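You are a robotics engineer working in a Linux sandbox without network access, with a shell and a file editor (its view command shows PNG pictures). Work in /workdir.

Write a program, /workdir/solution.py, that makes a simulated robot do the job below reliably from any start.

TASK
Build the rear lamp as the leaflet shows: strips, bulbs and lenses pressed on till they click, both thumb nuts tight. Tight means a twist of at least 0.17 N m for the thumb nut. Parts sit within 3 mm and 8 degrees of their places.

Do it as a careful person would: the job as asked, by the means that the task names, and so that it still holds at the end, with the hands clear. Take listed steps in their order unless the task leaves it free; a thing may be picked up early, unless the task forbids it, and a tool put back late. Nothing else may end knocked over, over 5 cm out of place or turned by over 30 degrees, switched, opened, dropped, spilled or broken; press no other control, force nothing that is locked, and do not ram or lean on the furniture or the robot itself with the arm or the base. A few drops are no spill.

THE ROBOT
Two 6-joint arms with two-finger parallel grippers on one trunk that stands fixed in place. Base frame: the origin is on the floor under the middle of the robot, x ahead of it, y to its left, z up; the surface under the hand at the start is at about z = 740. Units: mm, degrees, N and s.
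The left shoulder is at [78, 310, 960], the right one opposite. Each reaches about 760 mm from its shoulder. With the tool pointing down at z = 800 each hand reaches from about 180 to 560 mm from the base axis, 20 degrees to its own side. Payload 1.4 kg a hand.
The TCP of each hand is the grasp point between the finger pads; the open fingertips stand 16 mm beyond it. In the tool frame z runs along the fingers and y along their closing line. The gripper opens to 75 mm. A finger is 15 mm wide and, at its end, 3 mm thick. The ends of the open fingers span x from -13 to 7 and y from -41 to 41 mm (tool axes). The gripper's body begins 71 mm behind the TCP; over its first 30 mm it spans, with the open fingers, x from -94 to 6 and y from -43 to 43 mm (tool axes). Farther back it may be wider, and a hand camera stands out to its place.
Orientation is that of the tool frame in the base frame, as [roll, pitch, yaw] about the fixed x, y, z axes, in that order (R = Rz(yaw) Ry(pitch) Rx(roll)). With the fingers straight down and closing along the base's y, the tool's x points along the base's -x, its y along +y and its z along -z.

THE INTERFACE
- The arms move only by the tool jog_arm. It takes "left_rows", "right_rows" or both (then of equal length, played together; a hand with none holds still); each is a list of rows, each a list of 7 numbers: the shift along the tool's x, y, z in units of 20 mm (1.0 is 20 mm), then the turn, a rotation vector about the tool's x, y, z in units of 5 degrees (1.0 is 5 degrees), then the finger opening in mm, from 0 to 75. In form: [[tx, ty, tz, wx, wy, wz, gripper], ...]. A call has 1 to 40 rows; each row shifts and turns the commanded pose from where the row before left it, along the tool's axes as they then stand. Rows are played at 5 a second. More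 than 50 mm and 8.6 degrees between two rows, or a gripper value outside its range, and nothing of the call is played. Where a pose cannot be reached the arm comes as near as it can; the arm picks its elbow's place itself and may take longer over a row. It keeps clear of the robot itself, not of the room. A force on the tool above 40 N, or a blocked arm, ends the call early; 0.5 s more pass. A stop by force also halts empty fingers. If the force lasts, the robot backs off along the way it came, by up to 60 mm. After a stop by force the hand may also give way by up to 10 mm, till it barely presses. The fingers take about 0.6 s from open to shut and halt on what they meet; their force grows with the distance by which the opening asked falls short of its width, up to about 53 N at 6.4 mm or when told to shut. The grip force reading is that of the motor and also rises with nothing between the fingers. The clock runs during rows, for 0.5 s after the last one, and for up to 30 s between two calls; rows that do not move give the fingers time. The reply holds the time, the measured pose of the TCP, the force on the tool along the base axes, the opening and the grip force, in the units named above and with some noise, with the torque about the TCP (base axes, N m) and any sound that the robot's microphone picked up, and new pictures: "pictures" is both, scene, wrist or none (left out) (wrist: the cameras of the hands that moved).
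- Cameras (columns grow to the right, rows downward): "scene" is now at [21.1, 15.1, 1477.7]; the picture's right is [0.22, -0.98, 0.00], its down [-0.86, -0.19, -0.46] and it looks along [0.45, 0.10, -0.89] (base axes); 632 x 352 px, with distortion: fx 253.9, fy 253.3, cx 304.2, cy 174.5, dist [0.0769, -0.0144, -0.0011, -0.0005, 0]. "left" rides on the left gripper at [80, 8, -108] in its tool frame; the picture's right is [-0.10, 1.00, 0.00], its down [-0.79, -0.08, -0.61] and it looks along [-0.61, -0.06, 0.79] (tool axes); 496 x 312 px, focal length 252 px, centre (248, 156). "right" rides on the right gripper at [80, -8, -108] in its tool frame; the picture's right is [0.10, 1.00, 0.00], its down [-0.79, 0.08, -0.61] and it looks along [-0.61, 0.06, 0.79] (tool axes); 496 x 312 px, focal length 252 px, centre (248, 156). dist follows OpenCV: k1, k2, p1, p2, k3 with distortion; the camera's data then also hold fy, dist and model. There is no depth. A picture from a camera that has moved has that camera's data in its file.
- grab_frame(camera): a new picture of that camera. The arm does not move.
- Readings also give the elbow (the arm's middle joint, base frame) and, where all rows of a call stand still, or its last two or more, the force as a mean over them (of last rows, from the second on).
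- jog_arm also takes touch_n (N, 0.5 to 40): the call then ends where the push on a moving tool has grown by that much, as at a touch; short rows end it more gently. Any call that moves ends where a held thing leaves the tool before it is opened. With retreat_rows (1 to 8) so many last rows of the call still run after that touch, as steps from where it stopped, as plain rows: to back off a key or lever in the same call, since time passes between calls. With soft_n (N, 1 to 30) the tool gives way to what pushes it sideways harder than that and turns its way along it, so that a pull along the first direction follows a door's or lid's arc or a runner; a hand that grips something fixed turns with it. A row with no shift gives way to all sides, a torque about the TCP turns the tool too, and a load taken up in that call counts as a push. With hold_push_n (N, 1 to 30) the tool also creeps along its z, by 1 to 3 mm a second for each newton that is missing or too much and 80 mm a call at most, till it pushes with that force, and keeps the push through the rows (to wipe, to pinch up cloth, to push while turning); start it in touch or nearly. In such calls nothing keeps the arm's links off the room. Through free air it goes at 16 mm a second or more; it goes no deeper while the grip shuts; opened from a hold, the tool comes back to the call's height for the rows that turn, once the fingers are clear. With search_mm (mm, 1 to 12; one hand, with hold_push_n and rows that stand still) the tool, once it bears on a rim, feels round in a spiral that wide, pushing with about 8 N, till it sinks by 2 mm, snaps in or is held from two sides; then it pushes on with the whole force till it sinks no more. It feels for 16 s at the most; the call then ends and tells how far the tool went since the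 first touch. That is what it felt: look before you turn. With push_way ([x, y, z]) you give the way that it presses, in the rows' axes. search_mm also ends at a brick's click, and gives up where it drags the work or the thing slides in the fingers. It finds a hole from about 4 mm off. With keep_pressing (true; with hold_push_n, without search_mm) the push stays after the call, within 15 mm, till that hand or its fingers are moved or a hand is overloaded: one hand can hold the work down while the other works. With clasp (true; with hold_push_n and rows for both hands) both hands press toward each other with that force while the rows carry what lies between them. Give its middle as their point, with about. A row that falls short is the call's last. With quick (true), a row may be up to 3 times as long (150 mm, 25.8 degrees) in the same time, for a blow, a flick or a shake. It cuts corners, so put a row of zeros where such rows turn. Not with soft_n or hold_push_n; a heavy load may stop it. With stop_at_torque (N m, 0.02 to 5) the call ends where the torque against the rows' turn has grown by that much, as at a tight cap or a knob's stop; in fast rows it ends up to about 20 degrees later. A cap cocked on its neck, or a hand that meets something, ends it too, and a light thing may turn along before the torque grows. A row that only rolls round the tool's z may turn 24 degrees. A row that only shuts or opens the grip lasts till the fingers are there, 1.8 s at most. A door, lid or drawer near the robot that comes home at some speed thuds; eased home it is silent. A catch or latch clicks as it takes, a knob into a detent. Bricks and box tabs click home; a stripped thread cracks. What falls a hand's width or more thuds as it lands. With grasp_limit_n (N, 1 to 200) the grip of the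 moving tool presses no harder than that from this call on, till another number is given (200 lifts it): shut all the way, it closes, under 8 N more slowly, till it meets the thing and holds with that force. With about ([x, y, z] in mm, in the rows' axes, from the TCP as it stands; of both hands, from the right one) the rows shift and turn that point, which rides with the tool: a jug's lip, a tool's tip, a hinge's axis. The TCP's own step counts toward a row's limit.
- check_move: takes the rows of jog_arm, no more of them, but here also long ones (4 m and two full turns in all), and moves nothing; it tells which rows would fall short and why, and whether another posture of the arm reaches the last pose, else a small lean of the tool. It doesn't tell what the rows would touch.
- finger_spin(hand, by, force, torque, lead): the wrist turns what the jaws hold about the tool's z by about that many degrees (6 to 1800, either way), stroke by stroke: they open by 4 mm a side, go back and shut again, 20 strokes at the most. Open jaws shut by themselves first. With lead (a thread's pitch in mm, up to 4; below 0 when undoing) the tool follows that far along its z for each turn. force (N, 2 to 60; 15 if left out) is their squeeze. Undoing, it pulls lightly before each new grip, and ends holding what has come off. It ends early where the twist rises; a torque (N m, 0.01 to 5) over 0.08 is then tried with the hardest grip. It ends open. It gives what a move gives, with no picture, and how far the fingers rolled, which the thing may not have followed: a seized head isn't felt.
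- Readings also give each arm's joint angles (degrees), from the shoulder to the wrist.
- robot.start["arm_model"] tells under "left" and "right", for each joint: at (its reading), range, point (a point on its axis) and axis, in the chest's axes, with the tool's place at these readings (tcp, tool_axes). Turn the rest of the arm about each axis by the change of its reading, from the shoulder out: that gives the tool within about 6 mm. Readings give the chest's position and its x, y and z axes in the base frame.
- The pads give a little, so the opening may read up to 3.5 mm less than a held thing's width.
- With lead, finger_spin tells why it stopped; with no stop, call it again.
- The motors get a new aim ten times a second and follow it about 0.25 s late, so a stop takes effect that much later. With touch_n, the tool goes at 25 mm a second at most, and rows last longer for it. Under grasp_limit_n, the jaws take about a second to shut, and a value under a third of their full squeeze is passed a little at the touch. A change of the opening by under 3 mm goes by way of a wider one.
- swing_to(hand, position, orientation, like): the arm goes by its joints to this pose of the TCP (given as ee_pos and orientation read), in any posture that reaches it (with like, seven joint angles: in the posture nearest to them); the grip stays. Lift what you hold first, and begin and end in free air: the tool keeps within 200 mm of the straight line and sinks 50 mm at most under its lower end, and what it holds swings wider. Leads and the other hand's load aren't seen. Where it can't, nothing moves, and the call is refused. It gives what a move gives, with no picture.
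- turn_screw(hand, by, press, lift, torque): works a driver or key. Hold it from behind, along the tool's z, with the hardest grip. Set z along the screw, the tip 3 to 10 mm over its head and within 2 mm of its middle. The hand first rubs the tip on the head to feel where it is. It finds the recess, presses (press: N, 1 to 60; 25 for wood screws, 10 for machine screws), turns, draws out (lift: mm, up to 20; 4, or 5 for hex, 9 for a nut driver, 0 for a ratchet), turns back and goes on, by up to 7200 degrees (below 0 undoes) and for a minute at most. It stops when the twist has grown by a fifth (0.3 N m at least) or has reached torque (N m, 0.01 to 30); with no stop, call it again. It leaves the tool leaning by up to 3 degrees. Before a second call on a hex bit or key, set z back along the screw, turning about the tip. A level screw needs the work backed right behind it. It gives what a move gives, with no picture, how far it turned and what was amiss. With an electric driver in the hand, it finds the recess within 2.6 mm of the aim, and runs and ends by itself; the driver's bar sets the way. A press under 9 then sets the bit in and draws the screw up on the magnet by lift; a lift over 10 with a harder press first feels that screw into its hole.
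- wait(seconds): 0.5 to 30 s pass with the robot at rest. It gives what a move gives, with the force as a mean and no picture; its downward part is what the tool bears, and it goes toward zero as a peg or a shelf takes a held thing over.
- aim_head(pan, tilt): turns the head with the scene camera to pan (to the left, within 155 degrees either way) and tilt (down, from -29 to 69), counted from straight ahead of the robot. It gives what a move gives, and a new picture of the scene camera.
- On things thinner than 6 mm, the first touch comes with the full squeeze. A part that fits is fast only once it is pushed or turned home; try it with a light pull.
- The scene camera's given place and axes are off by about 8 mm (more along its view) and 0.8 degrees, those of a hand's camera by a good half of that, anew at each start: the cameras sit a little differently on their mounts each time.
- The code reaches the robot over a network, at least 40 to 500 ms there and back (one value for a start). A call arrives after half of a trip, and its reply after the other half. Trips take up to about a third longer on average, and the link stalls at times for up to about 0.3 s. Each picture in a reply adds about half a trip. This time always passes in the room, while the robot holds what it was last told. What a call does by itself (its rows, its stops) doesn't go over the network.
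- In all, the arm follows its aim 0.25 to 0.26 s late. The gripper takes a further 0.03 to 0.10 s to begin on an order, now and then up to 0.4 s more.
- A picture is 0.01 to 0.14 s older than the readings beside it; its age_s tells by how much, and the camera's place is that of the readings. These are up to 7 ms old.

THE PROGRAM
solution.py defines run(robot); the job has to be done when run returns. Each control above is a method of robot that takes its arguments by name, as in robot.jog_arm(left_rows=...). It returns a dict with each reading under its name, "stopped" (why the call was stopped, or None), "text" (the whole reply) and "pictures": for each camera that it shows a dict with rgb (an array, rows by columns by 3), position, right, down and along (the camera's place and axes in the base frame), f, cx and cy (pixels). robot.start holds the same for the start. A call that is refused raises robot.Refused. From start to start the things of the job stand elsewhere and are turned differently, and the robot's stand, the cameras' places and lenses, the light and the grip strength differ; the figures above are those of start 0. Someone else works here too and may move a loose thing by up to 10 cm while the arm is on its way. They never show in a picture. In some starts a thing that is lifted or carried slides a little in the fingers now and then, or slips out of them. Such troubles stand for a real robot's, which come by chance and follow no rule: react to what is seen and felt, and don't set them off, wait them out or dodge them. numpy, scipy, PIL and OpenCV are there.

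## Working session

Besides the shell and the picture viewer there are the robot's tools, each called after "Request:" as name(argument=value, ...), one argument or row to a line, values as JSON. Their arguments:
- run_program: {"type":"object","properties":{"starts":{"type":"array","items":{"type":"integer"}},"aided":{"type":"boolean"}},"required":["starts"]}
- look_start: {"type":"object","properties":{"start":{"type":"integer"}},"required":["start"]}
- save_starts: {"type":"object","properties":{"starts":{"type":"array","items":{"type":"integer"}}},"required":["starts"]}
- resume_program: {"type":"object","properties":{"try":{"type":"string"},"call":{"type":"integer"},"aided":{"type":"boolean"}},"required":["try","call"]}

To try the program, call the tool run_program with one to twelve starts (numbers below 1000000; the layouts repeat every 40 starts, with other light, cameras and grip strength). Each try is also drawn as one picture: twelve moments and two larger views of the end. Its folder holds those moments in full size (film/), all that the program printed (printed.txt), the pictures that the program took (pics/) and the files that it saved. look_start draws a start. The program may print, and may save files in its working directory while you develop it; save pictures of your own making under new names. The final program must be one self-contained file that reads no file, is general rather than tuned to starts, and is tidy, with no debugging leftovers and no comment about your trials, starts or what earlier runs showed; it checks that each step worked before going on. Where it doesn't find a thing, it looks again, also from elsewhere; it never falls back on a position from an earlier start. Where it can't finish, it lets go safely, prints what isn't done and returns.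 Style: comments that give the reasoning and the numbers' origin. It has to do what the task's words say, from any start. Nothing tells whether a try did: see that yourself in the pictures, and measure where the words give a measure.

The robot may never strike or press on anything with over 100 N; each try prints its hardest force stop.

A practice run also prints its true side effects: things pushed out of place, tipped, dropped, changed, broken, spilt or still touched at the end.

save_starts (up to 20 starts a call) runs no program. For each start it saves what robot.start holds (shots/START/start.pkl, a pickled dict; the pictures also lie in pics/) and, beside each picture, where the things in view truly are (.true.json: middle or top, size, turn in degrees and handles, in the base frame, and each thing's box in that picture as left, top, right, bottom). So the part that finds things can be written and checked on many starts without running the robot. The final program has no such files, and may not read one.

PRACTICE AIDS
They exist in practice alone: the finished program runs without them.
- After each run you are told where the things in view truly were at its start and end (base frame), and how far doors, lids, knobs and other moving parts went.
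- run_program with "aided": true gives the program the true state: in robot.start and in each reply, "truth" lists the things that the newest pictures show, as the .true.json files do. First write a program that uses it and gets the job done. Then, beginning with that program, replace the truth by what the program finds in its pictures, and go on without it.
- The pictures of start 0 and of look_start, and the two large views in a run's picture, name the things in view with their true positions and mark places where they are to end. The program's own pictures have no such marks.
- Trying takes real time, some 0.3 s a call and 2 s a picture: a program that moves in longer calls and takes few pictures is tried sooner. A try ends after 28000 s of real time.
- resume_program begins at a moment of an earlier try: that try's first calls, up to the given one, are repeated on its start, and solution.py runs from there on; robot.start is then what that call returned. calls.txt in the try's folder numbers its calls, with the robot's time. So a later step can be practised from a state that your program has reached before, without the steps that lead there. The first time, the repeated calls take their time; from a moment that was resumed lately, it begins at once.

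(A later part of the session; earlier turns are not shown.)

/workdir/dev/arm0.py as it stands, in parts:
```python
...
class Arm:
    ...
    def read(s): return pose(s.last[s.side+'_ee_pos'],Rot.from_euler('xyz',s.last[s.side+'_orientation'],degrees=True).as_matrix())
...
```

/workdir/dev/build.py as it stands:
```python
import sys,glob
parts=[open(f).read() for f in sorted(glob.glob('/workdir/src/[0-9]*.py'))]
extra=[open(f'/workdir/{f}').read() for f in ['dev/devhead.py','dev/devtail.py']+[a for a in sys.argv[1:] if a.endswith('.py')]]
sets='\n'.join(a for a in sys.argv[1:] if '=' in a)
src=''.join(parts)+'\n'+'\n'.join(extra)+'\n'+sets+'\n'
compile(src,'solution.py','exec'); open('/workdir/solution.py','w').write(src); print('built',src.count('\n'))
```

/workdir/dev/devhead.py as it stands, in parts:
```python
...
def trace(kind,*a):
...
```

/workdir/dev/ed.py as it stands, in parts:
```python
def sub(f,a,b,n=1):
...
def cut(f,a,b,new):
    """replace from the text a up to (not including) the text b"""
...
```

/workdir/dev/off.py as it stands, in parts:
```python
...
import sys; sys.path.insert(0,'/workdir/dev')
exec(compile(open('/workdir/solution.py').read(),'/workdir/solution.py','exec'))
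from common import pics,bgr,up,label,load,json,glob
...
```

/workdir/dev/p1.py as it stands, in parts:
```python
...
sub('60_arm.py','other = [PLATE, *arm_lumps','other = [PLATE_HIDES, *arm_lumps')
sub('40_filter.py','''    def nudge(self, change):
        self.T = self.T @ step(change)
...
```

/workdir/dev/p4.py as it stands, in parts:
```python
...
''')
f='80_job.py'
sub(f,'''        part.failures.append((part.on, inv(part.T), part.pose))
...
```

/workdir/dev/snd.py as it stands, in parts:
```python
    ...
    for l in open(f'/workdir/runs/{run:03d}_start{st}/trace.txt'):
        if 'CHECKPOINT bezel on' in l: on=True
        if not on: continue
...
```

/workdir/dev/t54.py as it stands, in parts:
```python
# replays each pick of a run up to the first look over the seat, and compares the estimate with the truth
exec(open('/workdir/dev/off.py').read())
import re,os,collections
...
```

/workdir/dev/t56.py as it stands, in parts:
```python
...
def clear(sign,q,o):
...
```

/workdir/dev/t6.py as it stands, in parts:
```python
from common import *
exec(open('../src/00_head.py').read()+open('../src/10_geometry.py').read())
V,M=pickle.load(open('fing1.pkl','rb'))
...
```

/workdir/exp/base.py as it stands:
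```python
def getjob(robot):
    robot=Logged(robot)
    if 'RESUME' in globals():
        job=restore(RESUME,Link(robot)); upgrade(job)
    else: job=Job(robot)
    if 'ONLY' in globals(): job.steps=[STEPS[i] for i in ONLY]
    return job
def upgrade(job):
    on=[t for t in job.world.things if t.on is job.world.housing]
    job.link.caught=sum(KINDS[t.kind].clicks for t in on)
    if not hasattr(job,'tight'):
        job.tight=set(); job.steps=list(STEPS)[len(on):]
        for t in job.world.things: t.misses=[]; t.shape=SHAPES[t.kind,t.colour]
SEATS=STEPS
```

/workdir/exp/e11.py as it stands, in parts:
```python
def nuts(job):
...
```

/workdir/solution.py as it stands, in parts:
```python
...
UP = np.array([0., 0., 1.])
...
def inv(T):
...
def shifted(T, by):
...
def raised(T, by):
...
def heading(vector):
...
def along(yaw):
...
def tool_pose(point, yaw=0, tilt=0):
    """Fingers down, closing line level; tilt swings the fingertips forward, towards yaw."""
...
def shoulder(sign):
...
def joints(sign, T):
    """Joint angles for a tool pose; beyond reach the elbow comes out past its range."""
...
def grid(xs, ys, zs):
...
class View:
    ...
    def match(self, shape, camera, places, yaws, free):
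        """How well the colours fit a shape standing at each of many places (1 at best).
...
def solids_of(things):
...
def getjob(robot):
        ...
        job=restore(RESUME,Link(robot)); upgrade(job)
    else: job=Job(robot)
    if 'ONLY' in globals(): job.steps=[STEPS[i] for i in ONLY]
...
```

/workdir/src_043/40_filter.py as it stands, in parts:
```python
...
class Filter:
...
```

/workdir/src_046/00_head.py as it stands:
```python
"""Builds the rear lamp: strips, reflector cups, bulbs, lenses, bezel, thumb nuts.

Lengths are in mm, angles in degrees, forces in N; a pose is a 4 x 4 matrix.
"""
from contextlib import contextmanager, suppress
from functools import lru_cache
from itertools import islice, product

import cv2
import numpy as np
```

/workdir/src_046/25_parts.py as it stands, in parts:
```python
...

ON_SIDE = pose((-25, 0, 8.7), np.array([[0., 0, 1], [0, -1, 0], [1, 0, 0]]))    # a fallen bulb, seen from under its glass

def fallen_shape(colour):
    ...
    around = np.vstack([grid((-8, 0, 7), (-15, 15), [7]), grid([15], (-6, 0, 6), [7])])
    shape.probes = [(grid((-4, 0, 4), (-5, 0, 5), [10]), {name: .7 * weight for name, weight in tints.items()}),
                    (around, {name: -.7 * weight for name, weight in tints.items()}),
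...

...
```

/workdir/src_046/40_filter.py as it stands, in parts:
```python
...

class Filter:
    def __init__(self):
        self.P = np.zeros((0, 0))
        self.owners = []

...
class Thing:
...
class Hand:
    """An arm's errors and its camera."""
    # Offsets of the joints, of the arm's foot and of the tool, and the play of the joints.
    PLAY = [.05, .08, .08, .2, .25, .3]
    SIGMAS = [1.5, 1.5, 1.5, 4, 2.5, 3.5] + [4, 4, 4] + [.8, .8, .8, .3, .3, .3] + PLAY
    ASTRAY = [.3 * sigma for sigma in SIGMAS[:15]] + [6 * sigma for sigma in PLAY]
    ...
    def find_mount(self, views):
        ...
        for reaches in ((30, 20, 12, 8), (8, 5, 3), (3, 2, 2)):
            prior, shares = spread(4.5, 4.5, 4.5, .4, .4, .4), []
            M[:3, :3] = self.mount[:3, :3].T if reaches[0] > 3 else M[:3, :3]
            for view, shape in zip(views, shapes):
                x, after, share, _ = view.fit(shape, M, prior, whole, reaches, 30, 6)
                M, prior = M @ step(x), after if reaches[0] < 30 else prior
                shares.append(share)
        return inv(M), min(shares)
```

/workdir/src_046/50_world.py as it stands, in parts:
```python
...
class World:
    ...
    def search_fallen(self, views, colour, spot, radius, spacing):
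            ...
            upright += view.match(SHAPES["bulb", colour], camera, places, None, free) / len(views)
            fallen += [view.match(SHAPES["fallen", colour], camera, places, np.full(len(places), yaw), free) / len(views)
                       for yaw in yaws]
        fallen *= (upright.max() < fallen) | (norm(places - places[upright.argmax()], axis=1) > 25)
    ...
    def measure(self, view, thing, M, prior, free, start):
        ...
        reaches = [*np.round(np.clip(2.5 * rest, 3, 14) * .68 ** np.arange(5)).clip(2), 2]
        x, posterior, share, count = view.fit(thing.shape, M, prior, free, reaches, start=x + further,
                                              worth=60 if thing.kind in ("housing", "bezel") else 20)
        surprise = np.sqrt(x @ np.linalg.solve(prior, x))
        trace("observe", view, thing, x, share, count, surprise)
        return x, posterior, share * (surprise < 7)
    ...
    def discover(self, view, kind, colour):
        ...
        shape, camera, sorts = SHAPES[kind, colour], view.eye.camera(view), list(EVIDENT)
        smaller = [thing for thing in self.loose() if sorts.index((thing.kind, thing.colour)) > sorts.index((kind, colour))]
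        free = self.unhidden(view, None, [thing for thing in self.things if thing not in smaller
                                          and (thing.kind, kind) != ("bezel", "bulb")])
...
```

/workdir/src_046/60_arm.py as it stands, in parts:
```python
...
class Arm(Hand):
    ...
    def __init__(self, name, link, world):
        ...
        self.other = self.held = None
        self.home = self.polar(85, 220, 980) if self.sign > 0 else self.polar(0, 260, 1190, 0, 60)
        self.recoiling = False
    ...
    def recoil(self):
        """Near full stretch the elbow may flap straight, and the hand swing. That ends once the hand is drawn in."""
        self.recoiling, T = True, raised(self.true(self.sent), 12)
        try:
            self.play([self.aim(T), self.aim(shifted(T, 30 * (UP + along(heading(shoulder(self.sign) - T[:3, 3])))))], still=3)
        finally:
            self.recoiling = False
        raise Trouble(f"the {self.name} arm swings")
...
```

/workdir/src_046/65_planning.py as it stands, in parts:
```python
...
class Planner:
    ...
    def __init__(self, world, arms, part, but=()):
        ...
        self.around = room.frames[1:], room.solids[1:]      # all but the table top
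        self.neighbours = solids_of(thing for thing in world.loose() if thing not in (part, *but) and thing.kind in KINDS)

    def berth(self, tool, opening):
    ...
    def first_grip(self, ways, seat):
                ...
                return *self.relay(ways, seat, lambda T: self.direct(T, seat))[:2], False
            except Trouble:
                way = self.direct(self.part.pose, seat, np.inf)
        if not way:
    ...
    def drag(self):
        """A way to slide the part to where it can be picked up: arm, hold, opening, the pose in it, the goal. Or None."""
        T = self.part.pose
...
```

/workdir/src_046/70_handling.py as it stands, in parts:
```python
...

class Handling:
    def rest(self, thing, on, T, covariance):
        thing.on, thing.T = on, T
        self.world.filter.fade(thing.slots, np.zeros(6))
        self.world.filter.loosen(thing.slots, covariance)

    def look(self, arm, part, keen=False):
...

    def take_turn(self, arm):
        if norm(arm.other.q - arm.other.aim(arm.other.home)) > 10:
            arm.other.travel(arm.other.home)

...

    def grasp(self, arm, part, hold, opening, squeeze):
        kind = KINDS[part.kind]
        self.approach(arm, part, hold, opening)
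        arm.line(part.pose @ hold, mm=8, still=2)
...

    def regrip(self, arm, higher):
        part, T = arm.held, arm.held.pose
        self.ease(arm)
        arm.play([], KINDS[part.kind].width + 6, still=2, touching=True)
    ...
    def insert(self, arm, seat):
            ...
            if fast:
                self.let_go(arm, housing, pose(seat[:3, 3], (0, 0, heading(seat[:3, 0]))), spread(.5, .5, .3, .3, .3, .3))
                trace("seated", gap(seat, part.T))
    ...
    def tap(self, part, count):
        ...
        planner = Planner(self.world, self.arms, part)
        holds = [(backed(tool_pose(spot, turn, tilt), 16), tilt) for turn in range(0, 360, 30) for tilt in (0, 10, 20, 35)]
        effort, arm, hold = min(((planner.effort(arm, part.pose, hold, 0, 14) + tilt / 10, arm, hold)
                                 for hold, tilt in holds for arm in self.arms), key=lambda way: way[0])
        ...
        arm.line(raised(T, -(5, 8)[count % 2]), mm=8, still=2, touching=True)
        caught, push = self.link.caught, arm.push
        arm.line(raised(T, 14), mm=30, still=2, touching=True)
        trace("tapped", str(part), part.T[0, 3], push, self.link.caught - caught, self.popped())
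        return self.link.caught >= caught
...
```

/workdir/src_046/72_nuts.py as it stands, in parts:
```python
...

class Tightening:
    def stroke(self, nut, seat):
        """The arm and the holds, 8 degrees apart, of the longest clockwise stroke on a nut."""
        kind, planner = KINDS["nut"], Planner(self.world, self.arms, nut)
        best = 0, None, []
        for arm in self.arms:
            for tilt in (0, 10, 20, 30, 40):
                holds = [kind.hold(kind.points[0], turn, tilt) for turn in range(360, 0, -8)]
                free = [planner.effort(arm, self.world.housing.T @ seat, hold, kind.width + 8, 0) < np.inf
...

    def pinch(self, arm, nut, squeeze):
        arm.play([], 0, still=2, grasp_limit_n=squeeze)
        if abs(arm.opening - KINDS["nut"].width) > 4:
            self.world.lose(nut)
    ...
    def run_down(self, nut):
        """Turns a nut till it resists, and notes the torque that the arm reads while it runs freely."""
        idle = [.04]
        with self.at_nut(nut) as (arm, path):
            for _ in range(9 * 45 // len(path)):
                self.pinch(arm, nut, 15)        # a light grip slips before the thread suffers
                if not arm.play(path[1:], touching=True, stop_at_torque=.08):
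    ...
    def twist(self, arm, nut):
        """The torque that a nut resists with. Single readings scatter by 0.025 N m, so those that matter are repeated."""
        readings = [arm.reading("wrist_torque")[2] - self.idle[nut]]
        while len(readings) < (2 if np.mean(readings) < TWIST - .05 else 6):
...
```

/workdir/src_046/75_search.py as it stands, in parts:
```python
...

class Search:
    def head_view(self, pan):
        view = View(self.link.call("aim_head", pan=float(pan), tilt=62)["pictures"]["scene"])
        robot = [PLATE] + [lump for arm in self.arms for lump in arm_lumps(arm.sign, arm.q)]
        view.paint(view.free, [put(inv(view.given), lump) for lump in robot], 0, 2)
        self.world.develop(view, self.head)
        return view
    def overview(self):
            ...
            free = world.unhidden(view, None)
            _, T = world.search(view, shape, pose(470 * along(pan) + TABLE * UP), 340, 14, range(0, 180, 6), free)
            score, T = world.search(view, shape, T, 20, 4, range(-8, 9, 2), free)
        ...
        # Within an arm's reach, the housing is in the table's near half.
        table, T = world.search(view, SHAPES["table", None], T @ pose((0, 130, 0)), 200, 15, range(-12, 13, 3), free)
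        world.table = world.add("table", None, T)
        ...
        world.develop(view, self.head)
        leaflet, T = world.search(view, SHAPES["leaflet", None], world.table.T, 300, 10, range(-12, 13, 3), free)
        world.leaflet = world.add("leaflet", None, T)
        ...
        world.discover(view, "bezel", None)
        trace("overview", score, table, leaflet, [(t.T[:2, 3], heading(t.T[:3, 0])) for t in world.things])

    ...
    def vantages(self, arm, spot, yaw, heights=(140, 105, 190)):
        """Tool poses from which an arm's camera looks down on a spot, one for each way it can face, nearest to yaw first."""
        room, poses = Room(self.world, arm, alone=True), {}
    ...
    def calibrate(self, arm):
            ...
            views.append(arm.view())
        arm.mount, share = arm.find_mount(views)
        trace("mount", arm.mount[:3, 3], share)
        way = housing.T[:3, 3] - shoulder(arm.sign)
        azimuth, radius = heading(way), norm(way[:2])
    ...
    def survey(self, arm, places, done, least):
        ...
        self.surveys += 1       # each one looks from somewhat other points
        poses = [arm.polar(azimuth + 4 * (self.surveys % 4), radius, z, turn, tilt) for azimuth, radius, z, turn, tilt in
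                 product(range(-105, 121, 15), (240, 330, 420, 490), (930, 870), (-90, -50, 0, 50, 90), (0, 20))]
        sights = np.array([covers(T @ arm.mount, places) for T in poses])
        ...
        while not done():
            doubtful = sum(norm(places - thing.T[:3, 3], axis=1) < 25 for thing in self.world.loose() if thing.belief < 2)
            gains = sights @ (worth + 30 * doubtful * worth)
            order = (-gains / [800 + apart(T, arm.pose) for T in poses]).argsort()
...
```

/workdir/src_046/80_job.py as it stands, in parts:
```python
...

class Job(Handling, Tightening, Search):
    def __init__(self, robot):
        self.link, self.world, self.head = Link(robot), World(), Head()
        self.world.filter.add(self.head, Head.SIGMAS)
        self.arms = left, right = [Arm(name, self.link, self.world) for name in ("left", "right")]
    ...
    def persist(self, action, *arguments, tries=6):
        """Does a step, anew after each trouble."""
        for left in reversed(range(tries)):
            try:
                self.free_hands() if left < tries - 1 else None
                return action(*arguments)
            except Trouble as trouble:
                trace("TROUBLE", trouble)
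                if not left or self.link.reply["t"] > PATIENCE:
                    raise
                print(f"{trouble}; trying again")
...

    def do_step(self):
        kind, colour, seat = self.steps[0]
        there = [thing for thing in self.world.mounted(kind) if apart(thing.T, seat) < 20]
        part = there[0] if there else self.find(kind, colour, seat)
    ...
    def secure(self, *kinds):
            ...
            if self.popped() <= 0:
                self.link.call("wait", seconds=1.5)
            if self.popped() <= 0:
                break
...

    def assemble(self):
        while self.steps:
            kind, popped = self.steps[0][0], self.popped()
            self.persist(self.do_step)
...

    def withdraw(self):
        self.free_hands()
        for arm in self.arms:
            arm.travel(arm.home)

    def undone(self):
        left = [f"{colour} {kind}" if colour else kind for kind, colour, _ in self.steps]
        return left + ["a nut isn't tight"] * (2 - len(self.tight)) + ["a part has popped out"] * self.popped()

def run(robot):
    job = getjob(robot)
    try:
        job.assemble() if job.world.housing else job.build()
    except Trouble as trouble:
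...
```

```bash
cd /workdir; grep -h "^nut" runs/0[12]*/printed.txt | cut -c1-200 | head -20; cat > dev/t80.py <<'E'
import sys,pickle,glob,numpy as np
def load(p):
    f=open(p,'rb')
    while True:
        try: yield pickle.load(f)
        except EOFError: return
for d in sys.argv[1:]:
    d='/workdir/runs/'+d
    R={n:(name,kw,r) for n,name,kw,r in load(d+'/log.pkl')}
    L=[l.split() for l in open(d+'/trace.txt')]
    marks=[(int(l[0]),l[1],l) for l in L if l[1] in('stroke','twist','nut')]
    def yaw(n,xy):
        for m in (n,):
            tr=R[m][2].get('truth') or []
            H=[t['yaw'] for t in tr if t['name']=='lamp housing']
            N=[(t['yaw'],t['centre'][2]) for t in tr if 'nut' in t['name'] and np.linalg.norm(np.array(t['centre'][:2])-xy)<30]
            if N: return N[0],H
    cur=None
    for n,k,l in marks:
        if k=='stroke': cur=[n,l[2],[]]
        elif k=='twist': cur[2].append((n,float(l[2])))
        elif k=='nut' and cur and cur[2]:
            s=cur[1]; a,b=cur[2][0][0],cur[2][-1][0]
            pin=max(m for m in range(cur[0],a) if 'grasp_limit_n' in R[m][1])
            xy=np.array(R[a][2][s+'_ee_pos'][:2])
            look=max(m for m in range(cur[0],pin) if R[m][2].get('pictures'))
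            y0,y1=R[pin][2][s+'_orientation'][2],R[b][2][s+'_orientation'][2]
            print(d[-12:],a,b,'wrist %.0f'%((y1-y0+180)%360-180),'nut',yaw(look,xy),yaw(n,xy),'last',cur[2][-1][1])
E
python dev/t80.py 033_start130 034_start130 037_start124 037_start145 037_start148 037_start172 037_start46 027_start0
```

```text
033_start130 443 473 wrist -41 nut None None last 0.23
033_start130 482 518 wrist -49 nut ((-158.0, 783.0), [-90.0]) ((171.0, 783.0), [-90.0]) last 0.28
034_start130 499 541 wrist -57 nut ((177.0, 789.0), [-90.0]) None last 0.31
034_start130 550 590 wrist -54 nut ((-159.0, 783.0), [-90.0]) ((166.0, 783.0), [-90.0]) last 0.3
037_start124 650 678 wrist -38 nut ((-96.0, 783.0), [-90.0]) ((-130.0, 783.0), [-90.0]) last 0.28
037_start124 686 708 wrist -30 nut None None last 0.29
037_start124 716 724 wrist -11 nut ((-131.0, 783.0), [-90.0]) ((-134.0, 783.0), [-90.0]) last 0.34
037_start145 750 776 wrist -35 nut ((-112.0, 783.0), [-91.0]) ((-139.0, 783.0), [-91.0]) last 0.29
037_start145 784 814 wrist -40 nut None None last 0.29
037_start145 822 828 wrist -9 nut ((-139.0, 783.0), [-91.0]) ((-141.0, 783.0), [-91.0]) last 0.28
037_start148 679 711 wrist -43 nut ((-61.0, 783.0), [-45.0]) ((-94.0, 783.0), [-45.0]) last 0.32
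037_start148 719 743 wrist -32 nut None None last 0.32
037_start148 751 763 wrist -16 nut ((-94.0, 783.0), [-45.0]) ((-97.0, 783.0), [-45.0]) last 0.32
037_start172 714 738 wrist -32 nut None None last 0.28
037_start172 746 774 wrist -38 nut ((26.0, 783.0), [-92.0]) ((-5.0, 783.0), [-92.0]) last 0.28
037_start172 782 784 wrist -3 nut None None last 0.31
/037_start46 640 668 wrist -38 nut ((-75.0, 783.0), [85.0]) ((-110.0, 783.0), [85.0]) last 0.28
/037_start46 676 702 wrist -36 nut None None last 0.3
/037_start46 710 714 wrist -6 nut ((-110.0, 783.0), [85.0]) ((-115.0, 783.0), [85.0]) last 0.3
s/027_start0 372 400 wrist -38 nut ((122.0, 789.0), [-90.0]) ((92.0, 783.0), [-90.0]) last 0.34
s/027_start0 468 492 wrist -32 nut ((80.0, 789.0), [-90.0]) ((50.0, 783.0), [-90.0]) last 0.28
```

```bash
cd /workdir; cat dev/ed.py; grep CHECKPOINT runs/046_start405/trace.txt | sed -E 's/CHECKPOINT//' | awk '{printf "%s; ", $0}' | cut -c1-1800; echo; grep -h "mount" runs/046*/trace.txt | awk '{print $NF}' | sort | tr '\n' ' '; echo; awk 'length>120 && !/trace\(/{print FILENAME":"FNR": "length}' src/*.py; grep -n "trace(\|compare(\|checkpoint(" src/*.py | grep -v ":\s*\(trace\|compare\|checkpoint\)(.*)$"; python -c "import pyflakes" ; python -c "import pycodestyle"
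```

```text
def sub(f,a,b,n=1):
    f='/workdir/src/'+f if '/' not in f else f
    s=open(f).read(); assert s.count(a)>=1,(f,a); open(f,'w').write(s.replace(a,b,n))
def cut(f,a,b,new):
    """replace from the text a up to (not including) the text b"""
    f='/workdir/src/'+f if '/' not in f else f
    s=open(f).read(); i=s.index(a); j=s.index(b,i) if b else len(s); open(f,'w').write(s[:i]+new+s[j:])
  34  begun [110s cpu 18 rss 131];   43  strip over [137s cpu 21 rss 131];   52  strip on [147s cpu 21 rss 131];   60  strip over [172s cpu 24 rss 131];   69  strip on [184s cpu 25 rss 131];   82  cup over [224s cpu 33 rss 131];   94  cup on [242s cpu 33 rss 131];  102  cup over [278s cpu 43 rss 131];  115  cup on [299s cpu 43 rss 131];  139  cup over [409s cpu 68 rss 131];  152  cup on [426s cpu 68 rss 131];  160  cup over [446s cpu 72 rss 131];  173  cup on [465s cpu 72 rss 131];  182  orange bulb over [490s cpu 77 rss 131];  192  orange bulb on [504s cpu 77 rss 131];  201  red bulb over [531s cpu 81 rss 131];  211  red bulb on [548s cpu 81 rss 131];  220  white bulb over [588s cpu 88 rss 131];  231  white bulb on [606s cpu 88 rss 131];  240  red bulb over [646s cpu 94 rss 131];  251  red bulb on [664s cpu 95 rss 131];  259  orange lens over [693s cpu 99 rss 131];  273  orange lens on [719s cpu 99 rss 131];  281  red lens over [742s cpu 105 rss 131];  295  red lens on [773s cpu 105 rss 131];  318  white lens over [842s cpu 115 rss 131];  332  white lens on [868s cpu 116 rss 131];  340  red lens over [901s cpu 120 rss 131];  354  red lens on [936s cpu 121 rss 131];  386  bezel over [1193s cpu 212 rss 131];  424  bezel on [1287s cpu 212 rss 131];  432  nut over [1309s cpu 216 rss 131];  486  nut on [1805s cpu 219 rss 131];  494  nut over [1833s cpu 223 rss 131];  554  nut on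 [2252s cpu 226 rss 131];  682  tight [2970s cpu 232 rss 131]; 

0.75 0.84 0.86 0.9 0.91 0.91 0.92 0.92 0.93 0.93 0.93 0.94 0.95 0.95 0.95 0.95 0.95 0.95 0.95 0.95 0.95 0.97 0.97 0.98 one one one one one one one one one one one one one one one one one one one one one one one one one 
src/25_parts.py:54: 122
src/50_world.py:96: 121
src/50_world.py:237: 124
src/60_arm.py:127: 127
src/65_planning.py:90: 122
src/65_planning.py:282: 122
src/70_handling.py:304: 122
src/70_handling.py:320: 123
src/72_nuts.py:73: 122
src/75_search.py:62: 125
src/75_search.py:115: 121
src/75_search.py:120: 122
src/10_geometry.py:36:    angle = np.degrees(np.arctan2(norm(w), (np.trace(D) - 2) / 2))Traceback (most recent call last):
  File "<string>", line 1, in <module>
    import pyflakes
ModuleNotFoundError: No module named 'pyflakes'
Traceback (most recent call last):
  File "<string>", line 1, in <module>
    import pycodestyle
ModuleNotFoundError: No module named 'pycodestyle'
```

```bash
cd /workdir; cat > /tmp/e.py <<'E'
import sys; sys.path.insert(0,'/workdir/dev')
from ed import *
cut('00_head.py','"""Builds','from contextlib','''"""Builds the rear lamp: strips, reflector cups, bulbs, lenses, bezel, thumb nuts.

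The parts have to be placed to about 1 mm, while the arms' readings are off by several mm
and degrees. So everything is found in the hand cameras' pictures, by fitting known shapes
to colours and edges, and every such fit also corrects a model of the arm's errors. A held
part is lined up with its seat in one and the same picture, and lowered by touch. A step
counts as done at its click, or else at the part's height or the nut's twist.

Lengths are in mm, angles in degrees, forces in N; a pose is a 4 x 4 matrix.
"""
''')
sub('25_parts.py','''    shape.probes = [(grid((-4, 0, 4), (-5, 0, 5), [10]), {name: .7 * weight for name, weight in tints.items()}),''','''    shape.probes = [(grid((-4, 0, 4), (-5, 0, 5), [10]), {name: .7 * weight for name, weight in tints.items()}),''')
sub('25_parts.py','''ON_SIDE = pose((-25, 0, 8.7), np.array([[0., 0, 1], [0, -1, 0], [1, 0, 0]]))    # a fallen bulb, seen from under its glass''',
'''# A fallen bulb's pose, seen from the spot of the table under its glass.
ON_SIDE = pose((-25, 0, 8.7), np.array([[0., 0, 1], [0, -1, 0], [1, 0, 0]]))''')
sub('50_world.py','''            fallen += [view.match(SHAPES["fallen", colour], camera, places, np.full(len(places), yaw), free) / len(views)
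                       for yaw in yaws]''','''            for scores, yaw in zip(fallen, np.outer(yaws, np.ones(len(places)))):
                scores += view.match(SHAPES["fallen", colour], camera, places, yaw, free) / len(views)''')
sub('50_world.py','''        smaller = [thing for thing in self.loose() if sorts.index((thing.kind, thing.colour)) > sorts.index((kind, colour))]''',
'''        smaller = [thing for thing in self.loose()
                   if sorts.index((thing.kind, thing.colour)) > sorts.index((kind, colour))]''')
sub('50_world.py','''x, posterior, share, count = view.fit(thing.shape, M, prior, free, reaches, start=x + further,
                                              worth''','''x, posterior, share, _ = view.fit(thing.shape, M, prior, free, reaches, start=x + further,
                                          worth''')
sub('50_world.py','trace("observe", view, thing, x, share, count, surprise)','trace("observe", view, thing, x, share, _, surprise)')
sub('50_world.py','''        surprise = np.sqrt(x @ np.linalg.solve(prior, x))
''','''        surprise = np.sqrt(x @ np.linalg.solve(prior, x))      # in standard deviations
''')
sub('60_arm.py','''        self.recoiling, T = True, raised(self.true(self.sent), 12)
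        try:
            self.play([self.aim(T), self.aim(shifted(T, 30 * (UP + along(heading(shoulder(self.sign) - T[:3, 3])))))], still=3)
''','''        self.recoiling, T = True, raised(self.true(self.sent), 12)
        inwards = along(heading(shoulder(self.sign) - T[:3, 3]))
        try:
            self.play([self.aim(T), self.aim(shifted(T, 30 * (UP + inwards)))], still=3)
''')
sub('60_arm.py','''        self.home = self''','''        # Out of the other arm's way, and of the head's view of the table.
        self.home = self''')
sub('65_planning.py','''        self.neighbours = solids_of(thing for thing in world.loose() if thing not in (part, *but) and thing.kind in KINDS)''',
'''        self.neighbours = solids_of(thing for thing in world.loose()
                                    if thing not in (part, *but) and thing.kind in KINDS)''')
sub('65_planning.py','''        """A way to slide the part to where it can be picked up: arm, hold, opening, the pose in it, the goal. Or None."""''',
'''        """A way to slide the part to where it can be picked up, or None.

        It is given as arm, hold, opening, the part's pose once the fingers have shut, and its goal.
        """''')
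sub('70_handling.py','''                self.let_go(arm, housing, pose(seat[:3, 3], (0, 0, heading(seat[:3, 0]))), spread(.5, .5, .3, .3, .3, .3))''',
'''                level = pose(seat[:3, 3], (0, 0, heading(seat[:3, 0])))
                self.let_go(arm, housing, level, spread(.5, .5, .3, .3, .3, .3))''')
sub('70_handling.py','''        holds = [(backed(tool_pose(spot, turn, tilt), 16), tilt) for turn in range(0, 360, 30) for tilt in (0, 10, 20, 35)]''',
'''        holds = [(backed(tool_pose(spot, turn, tilt), 16), tilt)
                 for turn in range(0, 360, 30) for tilt in (0, 10, 20, 35)]''')
sub('70_handling.py','''        caught, push = self.link.caught, arm.push
''','''        caught = self.link.caught
''')
sub('70_handling.py','part.T[0, 3], push, self','part.T[0, 3], self')
sub('70_handling.py','''class Handling:
    def rest(self, thing, on, T, covariance):
''','''class Handling:
    """Picks parts up, sets them down and puts them into their seats."""

    def rest(self, thing, on, T, covariance):
        """Notes that a thing is now on something else, and how well its pose there is known."""
''')
sub('70_handling.py','''    def take_turn(self, arm):
''','''    def take_turn(self, arm):
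        """Only one arm works at a time; the other one waits at its home."""
''')
sub('70_handling.py','''    def grasp(self, arm, part, hold, opening, squeeze):
''','''    def grasp(self, arm, part, hold, opening, squeeze):
        """Shuts the fingers on a part; their opening tells whether they have it. The pads give by about 1 mm."""
''')
sub('70_handling.py','''    def regrip(self, arm, higher):
''','''    def regrip(self, arm, higher):
        """Takes the held part, which rests on something, a little higher up."""
''')
sub('72_nuts.py','''        """The torque that a nut resists with. Single readings scatter by 0.025 N m, so those that matter are repeated."""
''','''        """A torque that the nut in the fingers withstands.

        Single readings scatter by 0.025 N m, so those that matter are repeated. The pads
        creep on the nut meanwhile and the readings sink, so their mean errs on the safe side.
        """
''')
sub('72_nuts.py','''class Tightening:
''','''class Tightening:
    """Turns the nuts, stroke by stroke."""

''')
sub('72_nuts.py','''    def pinch(self, arm, nut, squeeze):
''','''    def pinch(self, arm, nut, squeeze):
        """Shuts the fingers on a nut, and checks that it is there."""
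''')
sub('72_nuts.py','''            for _ in range(9 * 45 // len(path)):
''','''            for _ in range(9 * 45 // len(path)):    # nine turns, of 45 steps each
''')
sub('72_nuts.py','''        idle = [.04]
''','''        idle = [.04]    # about what the wrist's own friction comes to
''')
sub('75_search.py','''class Search:
    def head_view(self, pan):
''','''class Search:
    """Finds the things on the table, at first and whenever one has gone missing."""

    def head_view(self, pan):
        """A picture of the head's camera, in which the robot's own parts are masked."""
''')
sub('75_search.py','''        table, T = world.search(view, SHAPES["table", None]''','''        _, T = world.search(view, SHAPES["table", None]''')
sub('75_search.py','''        leaflet, T = world.search(''','''        _, T = world.search(''')
sub('75_search.py','trace("overview", score, table, leaflet,','trace("overview", score,')
sub('75_search.py','''        """Tool poses from which an arm's camera looks down on a spot, one for each way it can face, nearest to yaw first."""''',
'''        """Tool poses from which an arm's camera looks down on a spot: one for each way it can face, from yaw on."""''')
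sub('75_search.py','''        arm.mount, share = arm.find_mount(views)
        trace("mount", arm.mount[:3, 3], share)
''','''        arm.mount = arm.find_mount(views)
        trace("mount", arm.mount[:3, 3])
''')
sub('40_filter.py','''            prior, shares = spread(4.5, 4.5, 4.5, .4, .4, .4), []
''','''            prior = spread(4.5, 4.5, 4.5, .4, .4, .4)   # a good half of the scene camera's error
''')
sub('40_filter.py','x, after, share, _ = view.fit','x, after, _, _ = view.fit')
sub('40_filter.py','''                shares.append(share)
        return inv(M), min(shares)''','''        return inv(M)''')
sub('40_filter.py','''class Filter:
    def __init__''','''class Filter:
    """The covariance P of all unknowns. Their values are kept by their owners."""

    def __init__''')
sub('40_filter.py','''    # Offsets of the joints, of the arm's foot and of the tool, and the play of the joints.
''','''    # Offsets of the joints, of the arm's foot and of the tool, and the play of the joints.
    # Together they make up the some mm and 2 to 6 degrees that the task gives for the readings.
''')
sub('75_search.py','''        poses = [arm.polar(azimuth + 4 * (self.surveys % 4), radius, z, turn, tilt) for azimuth, radius, z, turn, tilt in
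                 product(range(-105, 121, 15), (240, 330, 420, 490), (930, 870), (-90, -50, 0, 50, 90), (0, 20))]''',
'''        poses = [arm.polar(azimuth + 4 * (self.surveys % 4), *rest) for azimuth, *rest in
                 product(range(-105, 121, 15), (240, 330, 420, 490), (930, 870), (-90, -50, 0, 50, 90), (0, 20))]''')
sub('75_search.py','''            doubtful = sum(norm(places - thing.T[:3, 3], axis=1) < 25 for thing in self.world.loose() if thing.belief < 2)''',
'''            doubtful = sum(norm(places - thing.T[:3, 3], axis=1) < 25
                           for thing in self.world.loose() if thing.belief < 2)''')
sub('80_job.py','''class Job(Handling, Tightening, Search):
''','''class Job(Handling, Tightening, Search):
    """Goes through the leaflet's steps."""

''')
sub('80_job.py','''        for left in reversed(range(tries)):
            try:
                self.free_hands() if left < tries - 1 else None
                return action(*arguments)
            except Trouble as trouble:
                trace("TROUBLE", trouble)
                if not left or self.link.reply["t"] > PATIENCE:
''','''        for count in range(1, tries + 1):
            try:
                if count > 1:
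                    self.free_hands()
                return action(*arguments)
            except Trouble as trouble:
                trace("TROUBLE", trouble)
                if count == tries or self.link.reply["t"] > PATIENCE:
''')
sub('80_job.py','''    def do_step(self):
''','''    def do_step(self):
        """Does the next step, or what a trouble has left of it."""
''')
sub('80_job.py','''                self.link.call("wait", seconds=1.5)
''','''                self.link.call("wait", seconds=3)   # a catch may let go a moment later
''')
sub('80_job.py','''    def withdraw(self):
''','''    def withdraw(self):
        """Leaves the hands empty and clear of the work."""
''')
sub('80_job.py','''    def undone(self):
''','''    def undone(self):
        """What is left of the job, in words."""
''')
sub('80_job.py','''    except Trouble as trouble:
        print(f"Giving up: {trouble}.")
''','''    except Exception as trouble:    # whatever it is, the hands still have to let go
        print(f"Giving up: {trouble}.")
        trace("GAVE UP", __import__("traceback").format_exc())
''')
sub('80_job.py','''    except Trouble:
        print("The hands couldn't be drawn clear.")''','''    except Exception as trouble:
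        print(f"The hands couldn't be drawn clear: {trouble}.")''')
sub('80_job.py','''        for arm in self.arms:
            arm.play(between(arm.sign, arm.q, arm.aim(arm.home), 45, 8))
''','''        """Clears the head's view, finds the things and puts them together."""
        for arm in self.arms:
            arm.play(between(arm.sign, arm.q, arm.aim(arm.home), 45, 8))
''')
sub('80_job.py','''    def assemble(self):
''','''    def assemble(self):
        """Does the steps in their order. What pops out is pressed home before the next part covers it."""
''')
E
python /tmp/e.py; cat > dev/final.py <<'E'
# builds the final solution.py: the sources without the development hooks
import glob,re,ast,builtins
src=''.join(open(f).read() for f in sorted(glob.glob('/workdir/src/[0-9]*.py')))
src=''.join(l for l in src.splitlines(True) if not re.match(r'\s*(trace|compare|checkpoint)\(',l))
src=src.replace('getjob(robot)','Job(robot)').replace('job.assemble() if job.world.housing else job.build()','job.build()')
src=re.sub(r'\n{2,}(?=# -{20})','\n\n\n',src).rstrip()+'\n'
tree=ast.parse(src)
for i,l in enumerate(src.split('\n'),1):
    if len(l)>120 or l!=l.rstrip(): print('line',i,len(l))
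names=[n for n in ast.walk(tree) if isinstance(n,ast.Name)]
loads={n.id for n in names if isinstance(n.ctx,ast.Load)}|{n.attr for n in ast.walk(tree) if isinstance(n,ast.Attribute) and isinstance(n.ctx,ast.Load)}
defs={n.id for n in names if isinstance(n.ctx,ast.Store)}|{n.name for n in ast.walk(tree) if isinstance(n,(ast.FunctionDef,ast.ClassDef,ast.ExceptHandler))}|{(a.asname or a.name) for n in ast.walk(tree) if isinstance(n,(ast.Import,ast.ImportFrom)) for a in n.names}
args={a.arg for n in ast.walk(tree) if isinstance(n,ast.arguments) for a in n.args+[x for x in (n.vararg,n.kwarg) if x]}
print('undefined',{n.id for n in names if isinstance(n.ctx,ast.Load)}-defs-args-set(dir(builtins)))
print('unused',(defs|{n.attr for n in ast.walk(tree) if isinstance(n,ast.Attribute)})-loads)
for f in ast.walk(tree):
    if isinstance(f,ast.FunctionDef):
        N=[n for n in ast.walk(f) if isinstance(n,ast.Name)]
        u=({n.id for n in N if isinstance(n.ctx,ast.Store)}|{a.arg for a in f.args.args})-{n.id for n in N if isinstance(n.ctx,ast.Load)}-{'_','self'}
        if u: print('unused in',f.name,u)
open('/workdir/solution.py','w').write(src); print('built',src.count('\n'))
E
python dev/final.py; grep -nE "start[s ]|trial|earlier|debug|TODO" solution.py | grep "#\|\"\"\"" ; cat dev/fake.py | head -70
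```

```text
undefined set()
unused {None, '_', '__str__'}
unused in search_fallen {'scores'}
built 2613
335:    """A bulb on its side, with its grey collar. The probes are given in the frame that ON_SIDE starts from."""
631:        """The strength of an edge of the expected way and colour at these pixels (edge, trial, 2)."""
# a smoke test: arms that follow exactly, blind, with crude contacts
from mock import *
import off
from scipy.spatial.transform import Rotation
class Fake:
    class Refused(Exception): pass
    def __init__(s,job): s.job=job; s.r=job.link.reply; s.n=0; s.turn=0; s.T={a.name:forward(a.sign,a.q) for a in job.arms}; s.snapped=set(); s.popped=0
    def wait(s,seconds): s.r['text']=''; return s.r
    def jog_arm(s,**kw):
        s.n+=1; r=s.r; r['stopped']=None; r['text']=''
        for a in s.job.arms:
            r.setdefault(a.name+'_force',[0,0,0]); r.setdefault(a.name+'_wrist_torque',[0,0,0])
            for row in kw.get(a.name+'_rows',[]):
                x=np.array(row[:6])*(20,20,20,5,5,5); assert norm(x[:3])<=50 and norm(x[3:])<=8.6,x
                s.T[a.name]=s.T[a.name]@step(x)
            if a.name+'_rows' not in kw: continue
            T=a.true(joints(a.sign,s.T[a.name])); F=0
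            near=[t for t in s.job.world.things if t.kind in KINDS and distance(t,put(T,(0,0,12))[None],True)[0]<4.5]
            o=max(row[6],max(KINDS[t.kind].width for t in near) if near and not a.held and r[a.name+'_opening']>10 else KINDS[a.held.kind].width if a.held else 0)
            if a.held:
                P=T@a.held.T; seat=s.job.world.housing.T@s.job.steps[0][2]; on=apart(P,seat)<6
                pen=(seat[2,3] if on else TABLE)-P[2,3]
                if pen>0:
                    F=2*pen; T[2,3]+=pen
                    if on and KINDS[a.held.kind].clicks and a.held not in s.snapped: s.snapped.add(a.held); r['text']='snap'
            elif s.popped and o==0 and any(distance(t,put(T,(0,0,17))[None])[0]<0 for t in s.job.world.mounted('lens')): s.popped-=1; r['text']='snap'
            if 'stop_at_torque' in kw:
                s.turn+=1
                if s.turn%4==0:
                    r['stopped']='torque'; s.T[a.name]=forward(a.sign,a.q); T=a.pose
                    if s.turn==8: s.popped=4; r['text']='pop pop pop pop'
            r[a.name+'_wrist_torque']=[0,0,.4 if len(kw[a.name+'_rows'])==3 else 0]
            T=forward(a.sign,a.aim(T)); r[a.name+"_force"]=[0,0,F]; r[a.name+'_ee_pos']=T[:3,3]; r[a.name+'_orientation']=Rotation.from_matrix(T[:3,:3]).as_euler('xyz',degrees=True); r[a.name+'_opening']=o
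        return r
off.checkpoint=off.compare=lambda *a:None
Handling.look=lambda *a,**k:True; Handling.watch=lambda *a:True; World.locate=lambda *a:True; Arm.view=lambda s:None
def fb(self,arm):
    V=self.blade_views(arm); assert V; arm.travel(V[0]); arm.held.round=False; return True
Handling.find_blade=fb
pitch=float(sys.argv[1])
for k in map(int,sys.argv[2:]):
    job=mock(k); TRACE.clear(); t0=time.time()
    for a in job.arms: a.error[3]=pitch; setq(a,a.aim(a.home)); a.sent=a.q
    w=job.world
    for (kind,colour),(n,_,_) in EVIDENT.items():
        while kind!='rack' and w.count(kind,colour)<n:
            t=w.add(kind,colour,pose((300,300,TABLE))); t.belief=4; t.T=next(p for p in Planner(w,job.arms,t).spots(w.housing.T,False) if p)[0]
    job.link.robot=Fake(job)
    try: job.assemble(); job.withdraw()
    except Trouble as e: print('GAVE UP',e)
    print(k,job.undone(),job.link.robot.n,' '.join(f"{l.split()[-5-(l.count('[')>1)*0][:0]}"+' '.join(l.split('[')[0].split()[1:])[:-2]+';' for l in TRACE if l.startswith('plan') and 'direct' not in l),sum(l.startswith("tapped") for l in TRACE),f'{time.time()-t0:.0f}s',flush=True)
```

```bash
cd /workdir; python dev/build.py exp/base.py; (cd dev; OMP_NUM_THREADS=1 timeout 200 python fake.py 0 8); python dev/final.py; cp solution.py final_047.py; rm -rf src_047; cp -r src src_047; sed -n '/^class Job/,$p' solution.py; head -3 runs/046_start400/calls.txt
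```

```text
built 2727
8 [] 457 cup right relay 20; red lens left relay 40; 4 87s
undefined set()
unused {'_', '__str__', None}
unused in search_fallen {'scores'}
built 2613
class Job(Handling, Tightening, Search):
    """Goes through the leaflet's steps."""

    def __init__(self, robot):
        self.link, self.world, self.head = Link(robot), World(), Head()
        self.world.filter.add(self.head, Head.SIGMAS)
        self.arms = left, right = [Arm(name, self.link, self.world) for name in ("left", "right")]
        left.other, right.other = right, left
        self.steps = list(STEPS)    # what is still to do
        self.idle = {}              # for each nut that is run down: the torque read while it ran freely
        self.tight = set()
        self.surveys = 0

    def free_hands(self):
        """After a trouble: sets down what a hand still holds, and draws the fingers back from the work."""
        for arm in self.arms:
            if arm.held:
                arm.held.failures.append((arm, inv(arm.held.T), arm.held.pose))
                if arm.pose[2, 3] < TABLE + 100:
                    arm.line(arm.near(raised(arm.pose, 25)), mm=8)
                self.set_down(arm, Planner(self.world, self.arms, arm.held).parking(arm))
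            elif arm.pose[2, 3] < TABLE + 100:
                arm.play([], arm.asked or arm.opening + 12, still=3)
                arm.line(arm.near(backed(arm.pose, 50)), mm=10)

    def persist(self, action, *arguments, tries=6):
        """Does a step, anew after each trouble."""
        for count in range(1, tries + 1):
            try:
                if count > 1:
                    self.free_hands()
                return action(*arguments)
            except Trouble as trouble:
                if count == tries or self.link.reply["t"] > PATIENCE:
                    raise
                print(f"{trouble}; trying again")

    def mount(self, part):
        """Puts a part into the seat of the next step."""
        for _ in range(3):
            down = self.insert(*self.bring(part, self.steps[0][2]))
            if part.on is self.world.housing:
                return
            # The two red lenses look alike, but each clicks in one of the two seats only.
            if down and part.kind == "lens":
                twin = max(i for i, step in enumerate(self.steps) if step[:2] == self.steps[0][:2])
                self.steps[0], self.steps[twin] = self.steps[twin], self.steps[0]
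        raise Trouble(f"the {part} doesn't go in")

    def do_step(self):
        """Does the next step, or what a trouble has left of it."""
        kind, colour, seat = self.steps[0]
        there = [thing for thing in self.world.mounted(kind) if apart(thing.T, seat) < 20]
        part = there[0] if there else self.find(kind, colour, seat)
        if not there:
            self.mount(part)
        if kind == "nut":
            self.run_down(part)
        self.steps.pop(0)

    def popped(self):
        """How many parts have been heard to pop out of their catches, and not to click in again."""
        return len(self.world.mounted("strip", "bulb", "lens")) - self.link.caught

    def secure(self, *kinds):
        """Presses parts of these kinds home again while any has popped out. Returns whether all are in."""
        queue = []
        for count in range(4 * len(self.world.mounted(*kinds))):
            if self.popped() <= 0:
                self.link.call("wait", seconds=3)   # a catch may let go a moment later
            if self.popped() <= 0:
                break
            queue = queue or self.world.mounted(*kinds)
            part = queue.pop(0)
            if not self.tap(part, count + count // 4):
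                queue.append(part)
        return self.popped() <= 0

    def fasten(self):
        """Tightens the nuts. The bezel, as it is drawn down, makes lenses pop out of their catches."""
        nuts = self.world.mounted("nut")
        for left in reversed(range(3)):
            for nut in nuts:
                self.persist(self.tighten, nut)
            if self.persist(self.secure, "lens") or not left:
                return
            # Under a slack bezel the lenses catch more easily.
            for nut in nuts:
                self.persist(self.slacken, nut)
            self.persist(self.secure, "lens")

    def build(self):
        """Clears the head's view, finds the things and puts them together."""
        for arm in self.arms:
            arm.play(between(arm.sign, arm.q, arm.aim(arm.home), 45, 8))
        self.overview()
        self.persist(self.take_stock)
        self.assemble()

    def assemble(self):
        """Does the steps in their order. What pops out is pressed home before the next part covers it."""
        while self.steps:
            kind, popped = self.steps[0][0], self.popped()
            self.persist(self.do_step)
            if self.popped() > max(popped, 0) and kind not in ("bezel", "nut"):
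                self.persist(self.secure, "strip", "lens" if kind == "lens" else "bulb")
        self.fasten()

    def withdraw(self):
        """Leaves the hands empty and clear of the work."""
        self.free_hands()
        for arm in self.arms:
            arm.travel(arm.home)

    def undone(self):
        """What is left of the job, in words."""
        left = [f"{colour} {kind}" if colour else kind for kind, colour, _ in self.steps]
        return left + ["a nut isn't tight"] * (2 - len(self.tight)) + ["a part has popped out"] * self.popped()


def run(robot):
    job = Job(robot)
    try:
        job.build()
    except Exception as trouble:    # whatever it is, the hands still have to let go
        print(f"Giving up: {trouble}.")
    try:
        job.persist(job.withdraw, tries=3)
    except Exception as trouble:
        print(f"The hands couldn't be drawn clear: {trouble}.")
    print(f"Not done: {', '.join(job.undone())}." if job.undone() else "The lamp is built.")
1 3.0 s jog_arm
2 5.7 s jog_arm
3 7.1 s aim_head
```

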